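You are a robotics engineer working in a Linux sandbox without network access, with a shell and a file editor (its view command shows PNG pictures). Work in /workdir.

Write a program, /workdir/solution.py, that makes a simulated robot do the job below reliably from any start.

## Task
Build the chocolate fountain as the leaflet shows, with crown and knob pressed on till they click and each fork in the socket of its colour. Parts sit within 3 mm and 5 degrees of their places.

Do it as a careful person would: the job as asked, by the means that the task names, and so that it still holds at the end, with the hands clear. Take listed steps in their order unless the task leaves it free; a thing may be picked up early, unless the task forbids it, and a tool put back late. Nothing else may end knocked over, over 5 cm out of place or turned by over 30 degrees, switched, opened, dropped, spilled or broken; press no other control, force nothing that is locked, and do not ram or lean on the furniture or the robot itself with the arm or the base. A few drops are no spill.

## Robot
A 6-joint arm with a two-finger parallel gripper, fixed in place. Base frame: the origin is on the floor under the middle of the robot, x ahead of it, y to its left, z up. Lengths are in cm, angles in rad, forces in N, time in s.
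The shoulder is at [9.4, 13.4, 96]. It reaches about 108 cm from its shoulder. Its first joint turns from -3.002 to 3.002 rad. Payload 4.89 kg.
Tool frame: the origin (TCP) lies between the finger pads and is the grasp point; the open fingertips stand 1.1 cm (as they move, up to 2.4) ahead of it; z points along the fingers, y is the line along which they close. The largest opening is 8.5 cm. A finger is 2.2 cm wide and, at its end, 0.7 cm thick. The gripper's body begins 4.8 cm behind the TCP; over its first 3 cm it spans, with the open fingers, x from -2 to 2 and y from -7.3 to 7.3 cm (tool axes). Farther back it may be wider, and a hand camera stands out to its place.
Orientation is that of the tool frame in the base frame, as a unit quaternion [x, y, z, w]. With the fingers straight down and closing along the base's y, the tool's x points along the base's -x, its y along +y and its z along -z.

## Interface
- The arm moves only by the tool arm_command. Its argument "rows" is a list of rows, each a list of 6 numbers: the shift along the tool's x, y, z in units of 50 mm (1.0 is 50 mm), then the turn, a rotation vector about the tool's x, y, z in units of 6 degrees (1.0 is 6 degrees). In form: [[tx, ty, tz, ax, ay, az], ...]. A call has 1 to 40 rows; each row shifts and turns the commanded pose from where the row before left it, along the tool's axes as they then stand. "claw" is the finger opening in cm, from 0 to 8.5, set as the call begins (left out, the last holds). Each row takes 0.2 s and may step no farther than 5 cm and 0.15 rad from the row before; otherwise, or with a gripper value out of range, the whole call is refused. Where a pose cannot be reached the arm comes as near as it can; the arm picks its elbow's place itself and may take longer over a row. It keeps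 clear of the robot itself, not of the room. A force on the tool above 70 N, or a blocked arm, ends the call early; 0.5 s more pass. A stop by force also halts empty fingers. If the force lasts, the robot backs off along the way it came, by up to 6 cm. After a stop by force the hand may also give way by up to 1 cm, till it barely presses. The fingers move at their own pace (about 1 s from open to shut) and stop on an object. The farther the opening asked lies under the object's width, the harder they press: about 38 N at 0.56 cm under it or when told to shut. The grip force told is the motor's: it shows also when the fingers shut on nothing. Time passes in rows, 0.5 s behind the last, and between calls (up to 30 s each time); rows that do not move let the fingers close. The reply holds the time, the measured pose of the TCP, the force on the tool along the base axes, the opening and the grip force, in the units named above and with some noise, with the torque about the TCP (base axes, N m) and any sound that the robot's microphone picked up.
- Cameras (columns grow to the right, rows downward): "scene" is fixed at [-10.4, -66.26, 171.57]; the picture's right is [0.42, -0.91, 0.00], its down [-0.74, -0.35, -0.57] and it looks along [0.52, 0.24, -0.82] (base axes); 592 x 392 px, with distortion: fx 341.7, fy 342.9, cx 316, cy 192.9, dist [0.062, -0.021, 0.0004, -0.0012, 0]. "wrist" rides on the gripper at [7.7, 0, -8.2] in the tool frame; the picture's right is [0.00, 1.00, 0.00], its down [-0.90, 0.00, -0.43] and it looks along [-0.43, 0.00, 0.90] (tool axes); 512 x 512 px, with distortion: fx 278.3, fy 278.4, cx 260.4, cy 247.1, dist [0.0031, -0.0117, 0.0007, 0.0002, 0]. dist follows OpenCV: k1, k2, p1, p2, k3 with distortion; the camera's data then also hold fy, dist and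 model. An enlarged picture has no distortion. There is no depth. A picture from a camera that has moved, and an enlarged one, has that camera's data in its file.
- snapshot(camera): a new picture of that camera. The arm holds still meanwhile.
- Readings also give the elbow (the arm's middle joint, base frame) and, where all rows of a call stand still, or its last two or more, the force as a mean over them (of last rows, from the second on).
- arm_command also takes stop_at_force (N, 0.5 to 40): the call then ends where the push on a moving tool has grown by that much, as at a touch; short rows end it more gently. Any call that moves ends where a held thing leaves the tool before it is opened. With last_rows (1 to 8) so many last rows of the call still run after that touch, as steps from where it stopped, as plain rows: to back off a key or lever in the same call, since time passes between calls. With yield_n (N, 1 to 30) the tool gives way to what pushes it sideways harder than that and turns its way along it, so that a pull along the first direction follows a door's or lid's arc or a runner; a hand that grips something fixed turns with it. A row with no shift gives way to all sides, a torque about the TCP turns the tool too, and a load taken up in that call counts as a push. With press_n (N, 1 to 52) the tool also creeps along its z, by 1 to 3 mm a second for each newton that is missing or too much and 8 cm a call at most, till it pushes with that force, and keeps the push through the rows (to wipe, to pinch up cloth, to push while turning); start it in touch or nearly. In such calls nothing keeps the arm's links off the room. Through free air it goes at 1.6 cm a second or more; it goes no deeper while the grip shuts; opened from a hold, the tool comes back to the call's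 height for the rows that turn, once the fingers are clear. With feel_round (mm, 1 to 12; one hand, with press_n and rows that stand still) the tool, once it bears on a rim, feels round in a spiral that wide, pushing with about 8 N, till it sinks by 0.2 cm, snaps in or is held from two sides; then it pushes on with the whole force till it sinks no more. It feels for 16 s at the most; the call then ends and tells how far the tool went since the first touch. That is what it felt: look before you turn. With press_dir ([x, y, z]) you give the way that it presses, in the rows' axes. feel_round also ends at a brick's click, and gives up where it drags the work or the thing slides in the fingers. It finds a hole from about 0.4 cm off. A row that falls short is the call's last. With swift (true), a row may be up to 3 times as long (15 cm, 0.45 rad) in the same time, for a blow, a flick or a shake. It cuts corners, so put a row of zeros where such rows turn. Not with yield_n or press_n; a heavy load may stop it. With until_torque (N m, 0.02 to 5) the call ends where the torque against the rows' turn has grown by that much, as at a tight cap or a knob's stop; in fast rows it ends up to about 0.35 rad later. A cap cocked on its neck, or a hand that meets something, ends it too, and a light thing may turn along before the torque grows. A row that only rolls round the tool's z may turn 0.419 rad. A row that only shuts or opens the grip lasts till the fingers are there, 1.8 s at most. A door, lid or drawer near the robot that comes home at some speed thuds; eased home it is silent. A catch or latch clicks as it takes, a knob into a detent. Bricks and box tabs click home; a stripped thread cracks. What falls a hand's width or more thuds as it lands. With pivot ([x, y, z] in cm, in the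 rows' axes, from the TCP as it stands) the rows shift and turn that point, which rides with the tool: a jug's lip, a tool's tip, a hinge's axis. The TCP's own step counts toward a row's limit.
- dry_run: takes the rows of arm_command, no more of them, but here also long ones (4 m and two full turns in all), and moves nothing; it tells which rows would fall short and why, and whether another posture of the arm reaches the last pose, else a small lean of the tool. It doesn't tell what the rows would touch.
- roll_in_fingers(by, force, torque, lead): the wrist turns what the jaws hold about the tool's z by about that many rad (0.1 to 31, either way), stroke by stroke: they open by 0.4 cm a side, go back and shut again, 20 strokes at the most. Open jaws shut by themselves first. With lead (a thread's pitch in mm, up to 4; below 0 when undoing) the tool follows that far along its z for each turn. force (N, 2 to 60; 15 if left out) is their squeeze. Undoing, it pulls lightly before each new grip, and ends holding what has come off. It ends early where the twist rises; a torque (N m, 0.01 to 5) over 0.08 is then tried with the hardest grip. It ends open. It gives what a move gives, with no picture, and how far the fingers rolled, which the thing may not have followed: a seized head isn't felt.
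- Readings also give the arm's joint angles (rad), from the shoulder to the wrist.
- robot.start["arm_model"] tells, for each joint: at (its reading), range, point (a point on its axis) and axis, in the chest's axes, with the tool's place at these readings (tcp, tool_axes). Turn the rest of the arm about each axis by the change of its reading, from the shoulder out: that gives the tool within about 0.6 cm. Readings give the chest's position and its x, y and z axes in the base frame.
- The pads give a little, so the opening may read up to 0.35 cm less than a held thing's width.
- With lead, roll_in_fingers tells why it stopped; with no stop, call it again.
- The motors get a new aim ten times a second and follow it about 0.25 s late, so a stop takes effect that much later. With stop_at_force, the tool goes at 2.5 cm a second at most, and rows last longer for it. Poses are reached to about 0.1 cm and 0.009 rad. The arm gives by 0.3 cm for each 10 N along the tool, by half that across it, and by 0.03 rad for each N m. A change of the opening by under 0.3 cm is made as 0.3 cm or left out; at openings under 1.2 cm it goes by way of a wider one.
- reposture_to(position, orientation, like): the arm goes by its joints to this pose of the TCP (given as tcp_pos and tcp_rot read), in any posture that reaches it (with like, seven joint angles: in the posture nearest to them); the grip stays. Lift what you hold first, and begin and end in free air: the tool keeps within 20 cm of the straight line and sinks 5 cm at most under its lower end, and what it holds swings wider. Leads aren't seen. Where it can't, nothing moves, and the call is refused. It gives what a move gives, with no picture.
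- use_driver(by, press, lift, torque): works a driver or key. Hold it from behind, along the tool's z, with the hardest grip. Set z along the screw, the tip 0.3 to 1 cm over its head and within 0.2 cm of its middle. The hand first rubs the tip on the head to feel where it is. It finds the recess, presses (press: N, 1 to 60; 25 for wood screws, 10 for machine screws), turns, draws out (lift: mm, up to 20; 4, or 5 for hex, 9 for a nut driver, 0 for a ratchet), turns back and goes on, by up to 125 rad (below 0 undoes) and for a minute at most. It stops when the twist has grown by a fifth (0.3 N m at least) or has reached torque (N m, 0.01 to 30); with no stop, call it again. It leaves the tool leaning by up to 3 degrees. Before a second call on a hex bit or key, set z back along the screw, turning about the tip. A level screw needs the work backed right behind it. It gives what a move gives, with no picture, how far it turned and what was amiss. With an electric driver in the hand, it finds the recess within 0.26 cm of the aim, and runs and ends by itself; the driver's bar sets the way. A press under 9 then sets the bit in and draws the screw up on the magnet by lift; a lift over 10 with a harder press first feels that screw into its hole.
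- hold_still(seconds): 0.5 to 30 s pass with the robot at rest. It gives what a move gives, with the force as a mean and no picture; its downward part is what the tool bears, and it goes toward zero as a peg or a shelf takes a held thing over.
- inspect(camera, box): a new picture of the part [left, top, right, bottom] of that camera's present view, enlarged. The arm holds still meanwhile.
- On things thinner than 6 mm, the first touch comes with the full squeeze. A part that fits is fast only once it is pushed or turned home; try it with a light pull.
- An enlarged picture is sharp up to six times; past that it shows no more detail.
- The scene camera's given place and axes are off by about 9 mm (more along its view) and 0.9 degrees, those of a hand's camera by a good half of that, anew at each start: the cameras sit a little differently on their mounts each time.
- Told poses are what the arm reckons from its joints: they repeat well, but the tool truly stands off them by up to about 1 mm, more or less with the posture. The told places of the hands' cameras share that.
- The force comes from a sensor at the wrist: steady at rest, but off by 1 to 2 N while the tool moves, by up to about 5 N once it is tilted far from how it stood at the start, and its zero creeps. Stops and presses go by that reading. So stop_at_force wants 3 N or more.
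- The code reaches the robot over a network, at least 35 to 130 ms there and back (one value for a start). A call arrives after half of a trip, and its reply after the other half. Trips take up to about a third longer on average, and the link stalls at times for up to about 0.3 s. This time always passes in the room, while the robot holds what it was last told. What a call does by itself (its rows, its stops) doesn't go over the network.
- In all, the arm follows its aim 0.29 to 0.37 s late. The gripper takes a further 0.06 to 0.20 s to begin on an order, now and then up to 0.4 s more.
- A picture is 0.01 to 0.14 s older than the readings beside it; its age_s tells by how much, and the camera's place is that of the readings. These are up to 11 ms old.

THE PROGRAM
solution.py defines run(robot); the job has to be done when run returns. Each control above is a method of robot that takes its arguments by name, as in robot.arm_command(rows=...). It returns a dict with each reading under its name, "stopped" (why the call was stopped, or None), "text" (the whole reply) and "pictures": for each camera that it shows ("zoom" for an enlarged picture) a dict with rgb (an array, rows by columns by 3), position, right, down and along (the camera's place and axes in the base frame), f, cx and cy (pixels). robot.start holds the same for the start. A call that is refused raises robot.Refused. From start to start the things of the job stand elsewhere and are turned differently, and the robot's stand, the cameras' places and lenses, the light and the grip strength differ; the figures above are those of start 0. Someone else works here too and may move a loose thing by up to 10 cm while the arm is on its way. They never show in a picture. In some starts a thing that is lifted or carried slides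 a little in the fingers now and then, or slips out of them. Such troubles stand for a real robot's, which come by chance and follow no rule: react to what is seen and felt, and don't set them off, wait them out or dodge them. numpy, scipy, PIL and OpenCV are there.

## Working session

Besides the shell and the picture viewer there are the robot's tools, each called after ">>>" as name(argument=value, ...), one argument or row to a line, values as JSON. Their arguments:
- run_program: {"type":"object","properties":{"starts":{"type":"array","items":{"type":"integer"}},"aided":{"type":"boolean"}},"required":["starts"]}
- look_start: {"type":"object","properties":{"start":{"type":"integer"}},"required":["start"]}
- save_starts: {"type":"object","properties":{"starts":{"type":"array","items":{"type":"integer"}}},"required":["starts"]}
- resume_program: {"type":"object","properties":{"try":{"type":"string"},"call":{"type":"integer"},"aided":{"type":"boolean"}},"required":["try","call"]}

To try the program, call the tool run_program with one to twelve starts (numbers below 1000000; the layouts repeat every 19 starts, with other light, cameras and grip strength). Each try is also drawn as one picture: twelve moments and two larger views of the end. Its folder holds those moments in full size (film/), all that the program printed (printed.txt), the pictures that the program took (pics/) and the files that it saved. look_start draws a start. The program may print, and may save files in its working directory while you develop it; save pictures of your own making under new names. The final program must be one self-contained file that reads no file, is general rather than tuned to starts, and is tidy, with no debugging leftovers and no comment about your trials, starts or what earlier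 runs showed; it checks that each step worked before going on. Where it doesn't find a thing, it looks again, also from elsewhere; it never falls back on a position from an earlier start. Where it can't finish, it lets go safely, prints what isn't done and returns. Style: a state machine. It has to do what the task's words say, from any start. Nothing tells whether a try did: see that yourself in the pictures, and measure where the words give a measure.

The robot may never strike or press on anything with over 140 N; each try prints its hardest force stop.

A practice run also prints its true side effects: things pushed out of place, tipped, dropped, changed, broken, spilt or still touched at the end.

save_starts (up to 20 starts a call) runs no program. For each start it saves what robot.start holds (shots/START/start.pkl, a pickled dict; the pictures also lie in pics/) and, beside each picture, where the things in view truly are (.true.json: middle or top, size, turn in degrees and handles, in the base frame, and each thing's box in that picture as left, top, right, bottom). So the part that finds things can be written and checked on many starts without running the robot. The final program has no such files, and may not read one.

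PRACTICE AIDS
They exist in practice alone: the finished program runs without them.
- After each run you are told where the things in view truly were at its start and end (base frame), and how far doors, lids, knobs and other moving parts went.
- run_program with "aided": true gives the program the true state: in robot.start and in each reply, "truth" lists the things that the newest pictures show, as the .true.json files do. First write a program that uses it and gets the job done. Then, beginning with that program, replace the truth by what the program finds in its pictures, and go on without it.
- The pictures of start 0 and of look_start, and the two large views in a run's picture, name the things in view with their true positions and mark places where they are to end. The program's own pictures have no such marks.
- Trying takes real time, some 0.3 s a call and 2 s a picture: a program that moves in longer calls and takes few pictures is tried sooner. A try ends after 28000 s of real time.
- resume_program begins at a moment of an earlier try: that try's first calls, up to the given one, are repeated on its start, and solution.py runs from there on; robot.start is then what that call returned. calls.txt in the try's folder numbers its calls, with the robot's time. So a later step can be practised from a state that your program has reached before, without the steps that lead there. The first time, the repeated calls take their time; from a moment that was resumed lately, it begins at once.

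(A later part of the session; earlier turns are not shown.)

View /workdir/runs/009_start20/film.png

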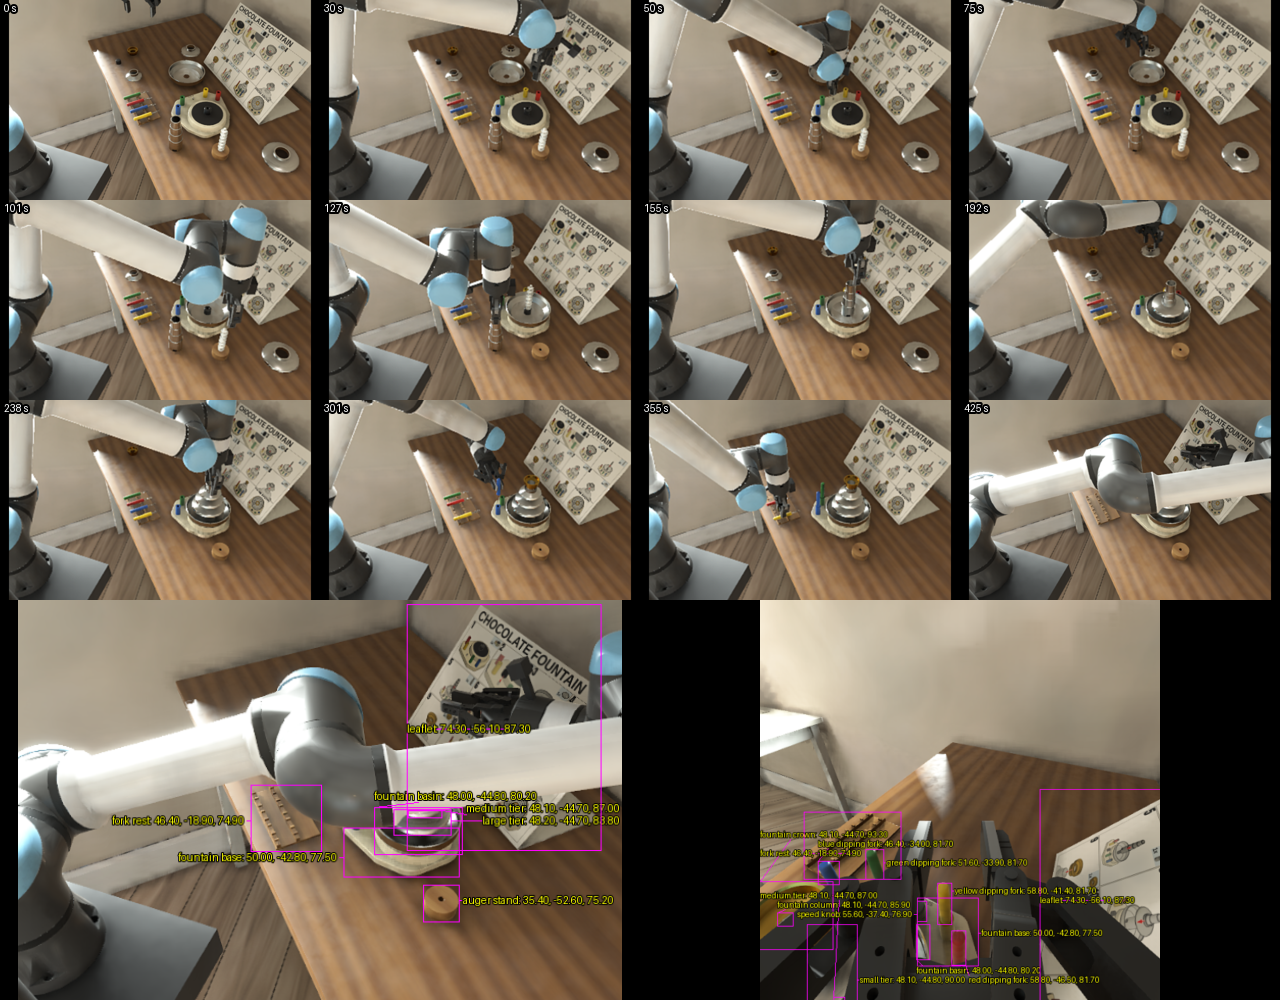

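```bash
cd /workdir && ls && wc -l src/* && cat src/a_head.py src/b_parts.py
```

```text
pics
runs
shots
solution.py
src
start0
work
   81 src/a_head.py
   94 src/aided.py
   85 src/b_parts.py
  217 src/c_arm.py
   25 src/dbg.py
  502 total
"""Builds the chocolate fountain in the order of its leaflet.

Lengths are in cm and angles in rad. A pose is a 4 x 4 matrix in the robot's base frame.
A part's frame has its origin in the middle of its foot and z along its axis.
"""
import math
from dataclasses import dataclass, field

import cv2
import numpy as np
from scipy.ndimage import maximum_filter
from scipy.spatial.transform import Rotation

TABLE = 74.0
UP = np.array([0.0, 0.0, 1.0])


class Trouble(Exception):
    """A step did not work."""


# ---------------------------------------------------------------- poses

def pose(position=(0, 0, 0), rotation=np.eye(3)):
    matrix = np.eye(4)
    matrix[:3, :3], matrix[:3, 3] = rotation, position
    return matrix


def turn(vector):
    return Rotation.from_rotvec(vector).as_matrix()


def upright(position, yaw=0.0):
    return pose(position, turn(UP * yaw))


def shifted(matrix, offset):
    return pose(matrix[:3, 3] + offset, matrix[:3, :3])


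def inverse(matrix):
    return pose(-matrix[:3, :3].T @ matrix[:3, 3], matrix[:3, :3].T)


def apply(matrix, points):
    return np.asarray(points) @ matrix[:3, :3].T + matrix[:3, 3]


def unit(vectors):
    return vectors / np.maximum(np.linalg.norm(vectors, axis=-1, keepdims=True), 1e-9)


def level(heading):
    return np.array([math.cos(heading), math.sin(heading), 0.0])


def bearing(vector):
    return math.atan2(vector[1], vector[0])


def wrap(angle):
    return (angle + math.pi) % math.tau - math.pi


def slant(matrix):
    """The angle between a frame's z and the vertical."""
    return math.acos(np.clip(matrix[2, 2], -1, 1))


FINGERS_DOWN = np.diag([-1.0, 1.0, -1.0])


def attitude(heading, tilt=0.0, lean=0.0):
    """The tool's rotation: its camera looks towards heading, and its fingers swing that way by tilt."""
    return Rotation.from_euler("ZYX", [heading, -tilt, lean]).as_matrix() @ FINGERS_DOWN


def attitude_of(matrix):
    return Rotation.from_matrix(matrix[:3, :3] @ FINGERS_DOWN).as_euler("ZYX") * [1, -1, 1]


# ---------------------------------------------------------------- the parts

@dataclass
class Part:
    """A turned part. Heights are those in its own frame, except seat."""
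    name: str
    steps: list              # its bulk: (radius, bottom, top)
    width: float             # between the fingers
    grip: float              # height of the fingertips when it is taken upright
    seat: float              # height of its foot over the table in the finished fountain
    entry: float             # how far over its seat it begins to slide on
    spot: tuple = (0.0, 0.0)  # its axis in the base's frame
    grip_radius: float = 0.0  # for a part that is taken by its wall
    clicks: bool = False

    @property
    def height(self):
        return self.steps[-1][2]

    def balls(self):
        balls = []
        for radius, bottom, top in self.steps:
            size = min(radius, (top - bottom) / 2)
            around = np.linspace(0, math.tau, 10, endpoint=False) if radius > 1.3 * size else [0.0]
            for z in np.linspace(bottom + size, top - size, math.ceil((top - bottom) / size) - 1):
                balls += [(*((radius - size) * level(a))[:2], z, size) for a in around]
        return np.array(balls) if len(balls) else np.zeros((0, 4))

    def drums(self, at):
        if slant(at) < 0.15:
            return [(*at[:2, 3], radius, at[2, 3] + top) for radius, _, top in self.steps]
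        return [(x, y, radius, z + radius) for x, y, z, radius in carry_balls(at[None], self.balls())[0]]

    def seat_on(self, base):
        return upright(apply(base, [*self.spot, self.seat]))


SOCKETS = {"blue": (6.4, 8.8), "green": (10.0, 5.2), "yellow": (10.0, -5.2), "red": (6.4, -8.8)}
PIN = (10.6, 0.0)

KNOB = Part("speed knob", [(1.2, 0, 1.8)], 2.4, 0.5, 2.0, 1.0, spot=PIN, clicks=True)
BASIN = Part("fountain basin", [(8.0, 0, 3.4)], 0.4, 2.0, 4.5, 2.5, grip_radius=7.82)
AUGER = Part("auger", [(1.1, 0, 12.8)], 2.2, 9.4, 5.2, 1.8)
COLUMN = Part("fountain column", [(2.35, 0, 4.6), (2.1, 4.6, 7.8), (1.85, 7.8, 10.9), (1.6, 10.9, 14.2)], 3.2, 11.3, 4.8, 13.2)
LARGE = Part("large tier", [(5.9, 0, 1.5), (2.6, 1.5, 2.5)], 5.2, 1.65, 8.55, 9.2)
MEDIUM = Part("medium tier", [(4.8, 0, 1.5), (2.35, 1.5, 2.5)], 4.7, 1.65, 11.75, 6.0)
SMALL = Part("small tier", [(3.7, 0, 1.5), (2.1, 1.5, 2.5)], 4.2, 1.65, 14.75, 3.0)
CROWN = Part("fountain crown", [(2.6, 0, 2.2)], 5.2, 1.0, 18.2, 0.8, clicks=True)
FORKS = [Part(f"{colour} dipping fork", [(0.4, 0, 3.5), (0.65, 3.5, 10.6)], 1.3, 7.05, 2.5, 3.5, spot=spot)
         for colour, spot in SOCKETS.items()]
ORDER = [KNOB, BASIN, AUGER, COLUMN, LARGE, MEDIUM, SMALL, CROWN, *FORKS]


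def base_drums(base):
    drums = [((2.7, 0), 11.0, 2.0), ((0, 0), 7.0, 4.5), ((0, 0), 1.25, 7.0), (PIN, 0.3, 3.0)]
    drums += [(spot, 0.95, 6.0) for spot in SOCKETS.values()]
    return [(*apply(base, [*spot, 0])[:2], radius, TABLE + top) for spot, radius, top in drums]


HEADINGS = np.linspace(0, math.tau, 36, endpoint=False)


def upright_grasps(part, at, tilt):
    """Tool poses all round a standing part. A tilted pad grips with its lower corner."""
    contact = np.array([0.85 * min(1.0, tilt / 0.35), -part.grip_radius, tip_reach(part.width)])
    rotations = [attitude(heading, tilt) for heading in HEADINGS]
    upright_at = pose(at[:3, 3], Rotation.align_vectors(at[:3, 2], UP)[0].as_matrix())
    return [upright_at @ pose(UP * part.grip - rotation @ contact, rotation) for rotation in rotations]


def lying_grasp(part, at, tilt, along):
    """The tool pose across a lying part, its fingers tilted towards the part's foot."""
    middle = apply(at, UP * along)
    heading = bearing(-at[:3, 2])
    depth = min(1.0, middle[2] - TABLE - 0.2)
    back, ahead = min(depth * math.tan(tilt), 1.0), min(depth / max(math.tan(tilt), 1e-3), 2.2 / math.cos(tilt))
    corner = middle - UP * depth - level(heading) * (ahead - back) / 2
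    rotation = attitude(heading, tilt)
    return pose(corner - rotation @ [PAD_HALF_WIDTH, 0, tip_reach(part.width)], rotation)


def fitting_poses(seat, held):
    """Tool poses all round that put a part, held like this, on its seat."""
    return [seat @ upright((0, 0, 0), yaw) @ inverse(held) for yaw in HEADINGS]
```

```bash
cd /workdir && cat src/c_arm.py
```

```text
# ---------------------------------------------------------------- the arm

SHOULDER = np.array([6.0, 0.0, 96.0])
UPPER_ARM, FOREARM, SIDE_STEP, WRIST_STEP, TOOL_LENGTH = 42.5, 39.2, 13.4, 10.0, 24.2
JOINT_LOW = np.array([-2.9, -1.6, 0.25, -1.1, 0.3, -2.98])
JOINT_HIGH = np.array([2.9, 1.9, 2.7, 4.7, 2.85, 2.98])
OPEN = 8.5
PAD_HALF_WIDTH = 1.1


def azimuth(position):
    return bearing(position - SHOULDER)


def tip_reach(opening):
    """How far the fingertips stand ahead of the TCP."""
    return math.sqrt(5.7 ** 2 - (opening / 2 - 0.6) ** 2) - 3.23


def hand_balls(opening):
    """The hand as balls (x, y, z, radius) in the tool frame."""
    tip, half = tip_reach(opening), opening / 2
    balls = [(0, 0, -9.7, 3.8), (0, 0, -13, 3.9), (0, 0, -17, 3.9), (0, 0, -21, 4.5), (0, 0, -24.2, 5.2),
             (0, 0, -27, 4.6), (0, 0, -6.9, 2.1), (8.3, 0, -9.4, 2.3), (5, 0, -10.6, 1.2), (-4.0, 0, -8.4, 2.4)]
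    for side in (-1, 1):
        balls += [(x, side * (half + 0.38), tip - back, 0.4) for x in (-0.7, 0.7) for back in (0.4, 1.2, 2.0)]
        balls += [(0, side * (half + 0.9), tip - 3.0, 1.1), (0, side * (half + 1.3), tip - 4.4, 1.4),
                  (0, side * (half / 2 + 2.9), tip / 2 - 4.9, 1.5), (0, side * (4.2 + half / 3), -6.0, 1.6),
                  (0, side * 2.2, -6.9, 2.1)]
    return np.array(balls, float)


def solve_arm(tools):
    """For a stack of tool poses: the room left to the joints' ends (below 0: out of reach), the last
    joint's angle, and the arm's links as balls."""
    z_axis = tools[:, :3, 2]
    wrist = tools[:, :3, 3] - TOOL_LENGTH * z_axis - SHOULDER
    spread = np.maximum(np.hypot(wrist[:, 0], wrist[:, 1]), SIDE_STEP + 0.1)
    pan = np.arctan2(wrist[:, 1], wrist[:, 0]) - np.arcsin(SIDE_STEP / spread)
    out = np.stack([np.cos(pan), np.sin(pan), 0 * pan], 1)
    side = np.cross(UP, out)
    step = unit(np.cross(z_axis, side))
    bend = wrist - WRIST_STEP * step - SIDE_STEP * side
    far, high = (bend * out).sum(1), bend[:, 2]
    cosine = (far ** 2 + high ** 2 - UPPER_ARM ** 2 - FOREARM ** 2) / (2 * UPPER_ARM * FOREARM)
    elbow = np.arccos(np.clip(cosine, -1, 1))
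    lift = np.arctan2(far, high) - np.arctan2(FOREARM * np.sin(elbow), UPPER_ARM + FOREARM * np.cos(elbow))
    pitch = lift + elbow + np.arctan2(step[:, 2], (step * out).sum(1))
    swing = np.arccos(np.clip((z_axis * side).sum(1), -1, 1))
    roll = np.arctan2((step * tools[:, :3, 1]).sum(1), -(step * tools[:, :3, 0]).sum(1))
    joints = np.stack([pan, lift, elbow, pitch, swing, roll], 1)
    room = np.minimum(joints - JOINT_LOW, JOINT_HIGH - joints).min(1) - np.maximum(cosine - 1, 0)
    elbow_at = UPPER_ARM * (np.sin(lift)[:, None] * out + np.cos(lift)[:, None] * UP)
    centres = [bend + offset * side for offset in (-2.5, 3, 8, 13.4)] + [wrist - 5 * step, wrist - 13 * step]
    centres += [bend + share * (elbow_at - bend) for share in (0.17, 0.34, 0.5, 0.7)]
    radii = np.broadcast_to(np.array([5.2] * 4 + [4.6] * 6)[:, None], (len(tools), 10, 1))
    return room, roll, np.concatenate([np.stack(centres, 1) + SHOULDER, radii], 2)


def carry_balls(tools, balls):
    centres = np.einsum("nij,kj->nki", tools[:, :3, :3], balls[:, :3]) + tools[:, None, :3, 3]
    return np.concatenate([centres, np.broadcast_to(balls[:, 3:], (len(tools), len(balls), 1))], 2)


def between(start, goal, stride, long_way=False):
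    """Poses along the straight line to the goal, with heading, tilt and lean changing evenly."""
    first, change = attitude_of(start), wrap(attitude_of(goal) - attitude_of(start))
    if long_way:
        change[0] -= math.copysign(math.tau, change[0])
    way = goal[:3, 3] - start[:3, 3]
    count = max(1, math.ceil(max(np.linalg.norm(way) / stride, np.abs(change).sum() / 0.14)))
    return [pose(start[:3, 3] + way * k / count, attitude(*(first + change * k / count)))
            for k in range(1, count + 1)]


class Room:
    """What the arm has to keep clear of: the table, upright drums (x, y, radius, top) and slabs."""

    STAND = (SHOULDER[0], SHOULDER[1], 17.0, 104.0)

    def __init__(self, drums, slabs):
        self.drums, self.slabs = np.array([self.STAND, *drums], float), slabs

    def gaps(self, balls):
        """The gap between each ball and whatever is nearest to it."""
        centres, drums = balls[..., :3], self.drums
        aside = np.hypot(centres[..., :1] - drums[:, 0], centres[..., 1:2] - drums[:, 1]) - drums[:, 2]
        above = centres[..., 2:] - drums[:, 3]
        gap = np.hypot(np.maximum(aside, 0), np.maximum(above, 0)) + np.minimum(np.maximum(aside, above), 0)
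        gap = gap.min(-1)
        for frame, half_size in self.slabs:
            beyond = np.abs(apply(inverse(frame), centres)) - half_size
            gap = np.minimum(gap, np.linalg.norm(np.maximum(beyond, 0), axis=-1))
        # The fingers work right down to the table, so small balls may come nearer to it.
        over_table = centres[..., 2] - TABLE + np.where(balls[..., 3] < 0.5, 2.0, 0.0)
        return np.minimum(gap, over_table) - balls[..., 3]

    def arm_gaps(self, tools, opening, load=None):
        """For each tool pose the gaps of all of the arm's balls; far below 0 where the arm can't take it."""
        tools = np.asarray(tools)
        room, _, links = solve_arm(tools)
        balls = hand_balls(opening) if load is None else np.vstack([hand_balls(opening), load])
        gaps = np.hstack([self.gaps(links) - 1.0, self.gaps(carry_balls(tools, balls))])
        return np.where(room[:, None] > 0, gaps, -50)

    def clearance(self, tools, opening, load=None):
        return self.arm_gaps(tools, opening, load).min(1)

    def crowding(self, tools, opening, rise):
        """A cost for working at each pose and that much above it; infinite where the arm would touch something."""
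        tools = np.asarray(tools)
        cost = 0.5 * np.abs(solve_arm(tools)[1])
        for height in (0, rise / 2, rise):
            gaps = self.arm_gaps([shifted(tool, UP * height) for tool in tools], opening)
            cost += np.where(gaps.min(1) > 0.1, (np.maximum(3 - gaps, 0) ** 3).sum(1) / 4, np.inf)
        return cost + 10 * np.maximum(0.3 - solve_arm(tools)[0], 0)

    def route(self, start, goal, opening, load=None):
        """The lowest way up, across and down that keeps well clear of everything."""
        best, best_gap = None, 0.2
        wanted = min(2.5, self.clearance([start, goal], opening, load).min() - 0.1)
        for rise in (0, 3, 6, 10, 15, 21, 28):
            for draw_in in (0, 6, 14):
                corners = [start]
                for end in (start, goal):
                    corner = shifted(end, -draw_in * level(azimuth(end[:3, 3])))
                    corner[2, 3] = max(start[2, 3], goal[2, 3]) + rise
                    corners.append(corner)
                corners.append(goal)
                for long_way in (False, True):
                    path = [step for leg in range(3)
                            for step in between(corners[leg], corners[leg + 1], 3.0, long_way and leg == 1)]
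                    if np.abs(np.diff(solve_arm(np.array([start, *path]))[1])).max() > 1:
                        continue
                    gaps = self.clearance(path, opening, load)
                    ends = np.minimum(*(np.linalg.norm(np.array(path)[:, :3, 3] - end[:3, 3], axis=1)
                                        for end in (start, goal)))
                    if (gaps >= np.minimum(2.5, wanted + 0.25 * ends)).all():
                        return path
                    if gaps.min() > best_gap:
                        best, best_gap = path, gaps.min()
        if best is None:
            raise Trouble("there is no clear way for the arm")
        return best


class Arm:
    """Moves the tool. The robot's rows count from the commanded pose, so that pose is tracked here."""

    def __init__(self, robot):
        self.robot = robot
        self.sounds = []
        self.read(robot.start)
        self.aim = self.tool.copy()
        self.opening = self.width

    def read(self, reply):
        self.tool = pose(reply["tcp_pos"], Rotation.from_quat(reply["tcp_rot"]).as_matrix())
        self.width, self.force = reply["width"], np.array(reply["wrist_force"])
        self.stopped = reply["stopped"]
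        self.sounds += [sound.strip() for sound in (reply.get("heard") or "").split(",") if sound]

    def rows_to(self, path):
        steps = [inverse(a) @ b for a, b in zip([self.aim, *path], path)]
        return [[*(step[:3, 3] / 5).tolist(),
                 *(Rotation.from_matrix(step[:3, :3]).as_rotvec() / math.radians(6)).tolist()] for step in steps]

    def follow(self, path, **options):
        """Runs through the poses; returns whether the arm got to the last one unhindered."""
        for first in range(0, len(path), 40):
            piece = path[first:first + 40]
            self.read(self.robot.arm_command(rows=self.rows_to(piece), **options))
            self.aim = piece[-1].copy()
            if self.stopped:
                self.aim[:3, 3] = self.tool[:3, 3]
                self.trust_readings()
                return False
        return True

    def trust_readings(self):
        """In free air the commanded pose lies within the motors' rounding of the measured one."""
        offset = np.clip(self.aim[:3, 3] - self.tool[:3, 3], -0.06, 0.06)
        twist = Rotation.from_matrix(self.aim[:3, :3] @ self.tool[:3, :3].T).as_rotvec()
        self.aim = pose(self.tool[:3, 3] + offset, turn(np.clip(twist, -0.006, 0.006)) @ self.tool[:3, :3])

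    def travel(self, path):
        """A move through free air."""
        arrived = self.follow([*path, path[-1]])
        self.trust_readings()
        if not arrived:
            raise Trouble(f"the arm was stopped on its way ({self.stopped})")

    def move(self, goal, stride=3.0):
        self.travel(between(self.aim, goal, stride))

    def settle(self, goal, stride=2.0):
        """Moves to the goal and takes out what is left of the error."""
        for _ in range(3):
            self.move(goal, stride)
            if np.abs(self.tool[:3, 3] - goal[:3, 3]).max() < 0.08:
                return
        if np.linalg.norm(self.tool[:3, 3] - goal[:3, 3]) > 0.3:
            raise Trouble("the arm does not reach its aim")

    def feel(self, goal, force, stride=0.5):
        """Moves towards the goal till it meets that force; returns whether it met it."""
        return not self.follow(between(self.aim, goal, stride), stop_at_force=force)

    def set_fingers(self, opening):
        self.opening = min(opening, OPEN)
        self.follow([self.aim] * 2, claw=float(self.opening))

    def reaches(self, path):
        """Asks the robot itself whether it can run through these poses."""
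        reply = self.robot.dry_run(rows=self.rows_to(path))
        return reply
```

```bash
cd /workdir && cat src/aided.py src/dbg.py work/geo.py work/tile.py
```

```text
def zoom(robot,arm,points,tag,margin=1.0):
    cam=arm.tool@MOUNT; c=apply(inverse(cam),points); c[:,2]=np.maximum(c[:,2],3)
    uv=c[:,:2]/c[:,2:]*278.3+[260.4,247.1]; m=margin*278/c[:,2].min()
    lo,hi=uv.min(0)-m,uv.max(0)+m; size=min(max(86,(hi-lo).max()),511); lo=np.clip((lo+hi-size)/2,0,511-size)
    robot.tag=tag; robot.inspect(camera='wrist',box=[int(v) for v in (*lo,*(lo+size))]); robot.tag=''
def hull(part,at):
    return apply(at,[(r*math.cos(a),r*math.sin(a),z) for r,z0,z1 in part.steps for z in(z0,z1) for a in HEADINGS[::3]])
def true_pose(robot,part):
    t=robot.truth[part.name]; c=np.array(t['centre'])
    if t['tilt']>60:
        z=level(math.radians(t['yaw']-90)); return pose(c-z*part.height/2,np.column_stack([np.cross(UP,z),UP,z]))
    return upright(c-UP*part.height/2)
def run(robot):
    global MOUNT
    arm=Arm(robot); p=robot.start['pictures']['wrist']
    MOUNT=inverse(arm.tool)@pose(p['position'],np.column_stack([p['right'],p['down'],p['along']]))
    def snap(tag):
        robot.tag=tag; robot.snapshot(camera='wrist'); robot.tag=''
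    arm.move(shifted(arm.tool,UP*(114-arm.tool[2,3])))
    for az,r,tilt in [(-15,52,-25),(-45,48,-25),(-75,52,-25),(-72,68,0),(-45,68,0),(-18,68,0)]:
        a=math.radians(az); arm.move(pose(SHOULDER*[1,1,0]+level(a)*r+UP*116,attitude(a,math.radians(tilt))),4.5); snap('survey')
    def base():
        b=robot.truth['fountain base']; fa=math.radians(b['yaw']-90)
        return upright(np.array([*b['centre'][:2],TABLE])-2.72*level(fa),fa)
    def room(skip=None):
        d=base_drums(base())
        for q in ORDER:
            if q is not skip and q.name in robot.truth: d+=q.drums(true_pose(robot,q))
        l=robot.truth['leaflet']; slab=pose(l['centre'],turn(UP*math.radians(l['yaw']+90))@turn([0,0.6,0]))
        return Room(d,[(slab,np.array([0.8,21.5,16.5]))])
    note(robot.truth['leaflet'],robot.truth.get('fork rest'),robot.truth.get('auger stand'))
    B=base(); mid=apply(B,[2.7,0,4])
    for rel in (-2.1,0,2.1):
        R=attitude(azimuth(mid)+rel); goal=pose(mid+UP*21-R@[-5,0,0],R)
        arm.travel(room().route(arm.aim,goal,OPEN)); zoom(robot,arm,apply(B,[(2.7+11*math.cos(a),11*math.sin(a),z) for a in HEADINGS for z in(0,6)]),'calib')
    def inhand(part,held,tag):
        t=robot.truth[part.name]; d=apply(inverse(arm.tool),t['centre'])-apply(held,UP*part.height/2)
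        note('  inhand',tag,d,'tilt',t['tilt'],'expected',round(math.degrees(slant(arm.tool@held))),'w',arm.width,arm.sounds)
    for part in ORDER:
      for attempt in range(2):
        try:
            note('==',part.name); arm.sounds=[]
            at=true_pose(robot,part); rm=room(part); seat=part.seat_on(base()); pre=part.width+1.5; best=None
            if slant(at)>0.3 and part not in FORKS: note('TIPPED',robot.truth[part.name]); break
            for tilt in ((35,30,25,20,10,0) if part in FORKS else (0,15,25,35,45)):
                G=[lying_grasp(part,at,math.radians(tilt),part.grip)] if part in FORKS else upright_grasps(part,at,math.radians(tilt))
                c=rm.crowding(G,pre,4); g=G[c.argmin()]; held=inverse(g)@at
                F=fitting_poses(shifted(seat,UP*(2.3 if part is LARGE else 0)),held); c2=rm.crowding(F,pre,part.entry+1)
                tot=c.min()+c2.min()+(abs(tilt-35) if part in FORKS else tilt*3)
                if best is None or tot<best[0]: best=(tot,tilt,g,held,c.min(),c2.min())
            tot,tilt,g,held,c1,c2=best; note('plan',tot,tilt,c1,c2,solve_arm(g[None])[1])
            if not np.isfinite(tot): break
            arm.set_fingers(OPEN)
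            hover=shifted(g,UP*(part.height-part.grip+5 if part not in FORKS else 9))
            while solve_arm(hover[None])[0][0]<0: hover=shifted(hover,-level(azimuth(hover[:3,3])))
            arm.travel(room().route(arm.aim,hover,OPEN)); zoom(robot,arm,hull(part,at),'look '+part.name,1.5)
            if np.linalg.norm(true_pose(robot,part)[:3,3]-at[:3,3])>0.3: note('MOVED',true_pose(robot,part)[:3,3]-at[:3,3]); continue
            arm.set_fingers(pre); arm.settle(shifted(g,UP*(part.height-part.grip+0.8 if part not in FORKS else 2.5))); zoom(robot,arm,hull(part,at),'near '+part.name)
            if np.linalg.norm(true_pose(robot,part)[:3,3]-at[:3,3])>0.3: note('MOVED late',true_pose(robot,part)[:3,3]-at[:3,3]); continue
            if arm.feel(g,6): note('touched on the way down',arm.tool[:3,3]-g[:3,3],arm.force)
            arm.set_fingers(0); held=inverse(arm.tool)@at; inhand(part,held,'gripped')
            arm.move(shifted(arm.aim,UP*3),1); zoom(robot,arm,hull(part,arm.tool@held),'lifted '+part.name); inhand(part,held,'lifted')
            F=fitting_poses(shifted(seat,UP*(2.3 if part is LARGE else 0)),held); f=F[rm.crowding(F,pre,part.entry+1).argmin()]; f=shifted(f,-UP*(2.3 if part is LARGE else 0))
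            load=carry_balls(held[None],part.balls())[0]
            arm.travel(rm.route(arm.aim,shifted(f,UP*(part.entry+2.5)),part.width,load)); snap('over '+part.name); inhand(part,held,'over')
            if np.linalg.norm(part.seat_on(base())[:3,3]-seat[:3,3])>0.15: note('BASE MOVED',part.seat_on(base())[:3,3]-seat[:3,3]); f=shifted(f,part.seat_on(base())[:3,3]-seat[:3,3]); seat=part.seat_on(base())
            zoom(robot,arm,hull(part,arm.tool@held),'held '+part.name)
            d=np.array(robot.truth[part.name]['centre'])-apply(arm.tool@held,UP*part.height/2)
            if np.linalg.norm(d)>0.17: note('SLID',d); f=shifted(f,-d)
            arm.settle(shifted(f,UP*(part.entry+0.6))); zero=arm.force.copy()
            goal=shifted(f,UP*(2.4 if part is LARGE and tilt<30 else -0.3))
            for k in range(4):
                met=arm.feel(goal,5,0.25); left=arm.tool[2,3]-f[2,3]; side=(arm.force-zero)*[1,1,0]
                note('  down',met,left,arm.force-zero,arm.sounds,arm.stopped if met and 'force' not in arm.stopped else '')
                if not met or left<0.3 or np.linalg.norm(side)<1: break
                goal=shifted(goal,side*0.02)
            inhand(part,held,'down')
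            arm.set_fingers(pre); arm.move(shifted(arm.aim,UP*(part.height-part.grip+2)),1.5)
            if part.clicks:
                R=attitude(attitude_of(arm.aim)[0]); w=0.6 if part is KNOB else 4.1
                top=pose(seat[:3,3]+UP*(part.height+tip_reach(w)),R); arm.set_fingers(w); arm.settle(shifted(top,UP*1.2))
                for force in (6,12,18,26):
                    if 'snap' in arm.sounds: break
                    arm.feel(shifted(top,-UP*1.2),force,0.06); note('  press',force,arm.tool[2,3]-top[2,3],arm.sounds)
                arm.move(shifted(top,UP*4))
            zoom(robot,arm,hull(part,seat),'placed '+part.name)
            t=robot.truth[part.name]; note('  RESULT',np.array(t['centre'])-apply(seat,UP*part.height/2),t['tilt'],arm.sounds)
            break
        except Trouble as e:
            note('TROUBLE',e,arm.sounds,arm.width); robot.snapshot(camera='scene'); snap('trouble'); note(robot.truth[part.name])
            if arm.width>0.2 and arm.opening==0: return
            arm.move(shifted(arm.aim,UP*3))
    arm.move(shifted(arm.aim,UP*10)); snap('end')

# ---------------------------------------------------------------- development only
import pickle as _pickle, time as _time, traceback as _tb
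class _Spy:
    def __init__(s,robot):
        s._r=robot; s.start=robot.start; s.Refused=robot.Refused; s.log=[]; s.n=0; s.truth={t['name']:t for t in robot.start.get('truth',[])}; s.t=0; s.tag=''
    def __getattr__(s,name):
        def call(**k):
            rep=getattr(s._r,name)(**k); s.n+=1
            s.truth.update({t['name']:t for t in rep.get('truth',[])}); s.t=rep.get('t',s.t)
            s.log.append(dict(n=s.n,call=name,tag=s.tag,args={a:b for a,b in k.items() if a!='rows'},rows=len(k.get('rows',[])),**{a:b for a,b in rep.items() if a not in('pictures',)}))
            return rep
        return call
_file=open('log.txt','w',buffering=1)
def note(*a):
    print(f'[{_spy.n} {_spy.t:.0f}s]',*[np.round(x,2).tolist() if isinstance(x,np.ndarray) else round(float(x),3) if isinstance(x,float) else x for x in a],file=_file)
_run=run
def run(robot):
    global _spy
    _spy=_Spy(robot)
    try: _run(_spy)
    except BaseException:
        _tb.print_exc(file=_file); raise
    finally:
        _pickle.dump(_spy.log,open('log.pkl','wb')); note('cpu',_time.process_time())
import pickle,glob,numpy as np,cv2
from scipy.optimize import least_squares
from scipy.spatial.transform import Rotation as Rot
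from scipy.ndimage import map_coordinates, maximum_filter
class V:
    def __init__(s,f,he):
        d=pickle.load(open(f,'rb'))['pictures']; p=d.get('zoom') or d.get('wrist') or d['scene']
        s.name=f; s.p=p; s.R0=np.column_stack([p['right'],p['down'],p['along']]); s.T0=np.array(p['position']); s.set(he)
        s.rgb=p['rgb']; s.im=cv2.GaussianBlur(np.sqrt(p['rgb'].astype(np.float32)+4),(0,0),0.8)
        s.gx=cv2.Sobel(s.im,cv2.CV_32F,1,0)/8; s.gy=cv2.Sobel(s.im,cv2.CV_32F,0,1)/8
    def set(s,he):
        s.R=s.R0@Rot.from_rotvec(he[3:6]).as_matrix(); s.T=s.T0+s.R0@he[:3]
    def proj(s,P):
        c=(P-s.T)@s.R; p=s.p
        return np.stack([p['cx']+p['f']*c[...,0]/c[...,2],p['cy']+p['f']*c[...,1]/c[...,2]],-1)
def samp(im,uv):
    sh=uv.shape[:-1]; u=uv.reshape(-1,2).astype(np.float32); n=len(u); pad=(-n)%1000
    u=np.vstack([u,np.zeros((pad,2),np.float32)]).reshape(-1,1000,2)
    return cv2.remap(im,u[...,0],u[...,1],cv2.INTER_LINEAR).reshape(-1,3)[:n].reshape(sh+(3,))
def hough(views,xy,rs,zs):
    a=np.linspace(0,2*np.pi,72,endpoint=False); H=np.zeros((len(views),len(zs),len(rs)))
    for k,v in enumerate(views):
        for i,z in enumerate(zs):
            P=np.stack([xy[0]+rs[:,None]*np.cos(a),xy[1]+rs[:,None]*np.sin(a),np.full((len(rs),72),z)],-1)
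            uv=v.proj(P); t=np.roll(uv,-1,1)-np.roll(uv,1,1); t/=np.linalg.norm(t,axis=-1,keepdims=True)
            gx,gy=samp(v.gx,uv),samp(v.gy,uv)
            gn=np.linalg.norm(gx*t[...,1:2]-gy*t[...,0:1],axis=-1); gt=np.linalg.norm(gx*t[...,0:1]+gy*t[...,1:2],axis=-1)
            H[k,i]=np.sqrt(np.maximum(gn-2*gt,0)).mean(1)
    return H
def circ(xy,r,z,a):
    return np.stack([xy[0]+r*np.cos(a),xy[1]+r*np.sin(a),np.full(len(a),74+z)],-1)
def edges(v,P,P2,w):
    uv=v.proj(P); t=v.proj(P2)-uv; t/=np.linalg.norm(t,axis=1,keepdims=True); n=np.c_[t[:,1],-t[:,0]]
    d=np.arange(-w-0.5,w+0.6,0.5); q=uv[:,None]+d[None,:,None]*n[:,None]
    g=np.linalg.norm(samp(v.gx,q)*n[:,None,:1]+samp(v.gy,q)*n[:,None,1:],axis=-1)
    pk=(g[:,1:-1]>g[:,:-2])&(g[:,1:-1]>=g[:,2:]); sc=g[:,1:-1]*pk*np.exp(-(d[1:-1]/w)**2)
    k=sc.argmax(1)+1; i=np.arange(len(k)); a,b,c=g[i,k-1],g[i,k],g[i,k+1]
    off=d[k]+0.25*(a-c)/np.minimum(a-2*b+c,-1e-9)
    ok=(sc.max(1)>0.12)&(uv>5).all(1)&(uv[:,0]<v.rgb.shape[1]-5)&(uv[:,1]<v.rgb.shape[0]-5)
    return ok,uv+off[:,None]*n,n
import sys,cv2,numpy as np
out,cols,size=sys.argv[1],int(sys.argv[2]),int(sys.argv[3])
ims=[]
for f in sys.argv[4:]:
    im=cv2.imread(f); h,w=im.shape[:2]; s=size/max(h,w)
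    im=cv2.resize(im,(int(w*s),int(h*s)),interpolation=cv2.INTER_AREA)
    c=np.zeros((size,size,3),np.uint8); c[:im.shape[0],:im.shape[1]]=im
    cv2.putText(c,'/'.join(f.split('/')[-3:] if 'pics' in f else f.split('/')[-2:])[:-4],(3,14),0,0.42,(0,255,255),1)
    ims.append(c)
while len(ims)%cols: ims.append(ims[0]*0)
cv2.imwrite(out,np.vstack([np.hstack(ims[i:i+cols]) for i in range(0,len(ims),cols)]))
```

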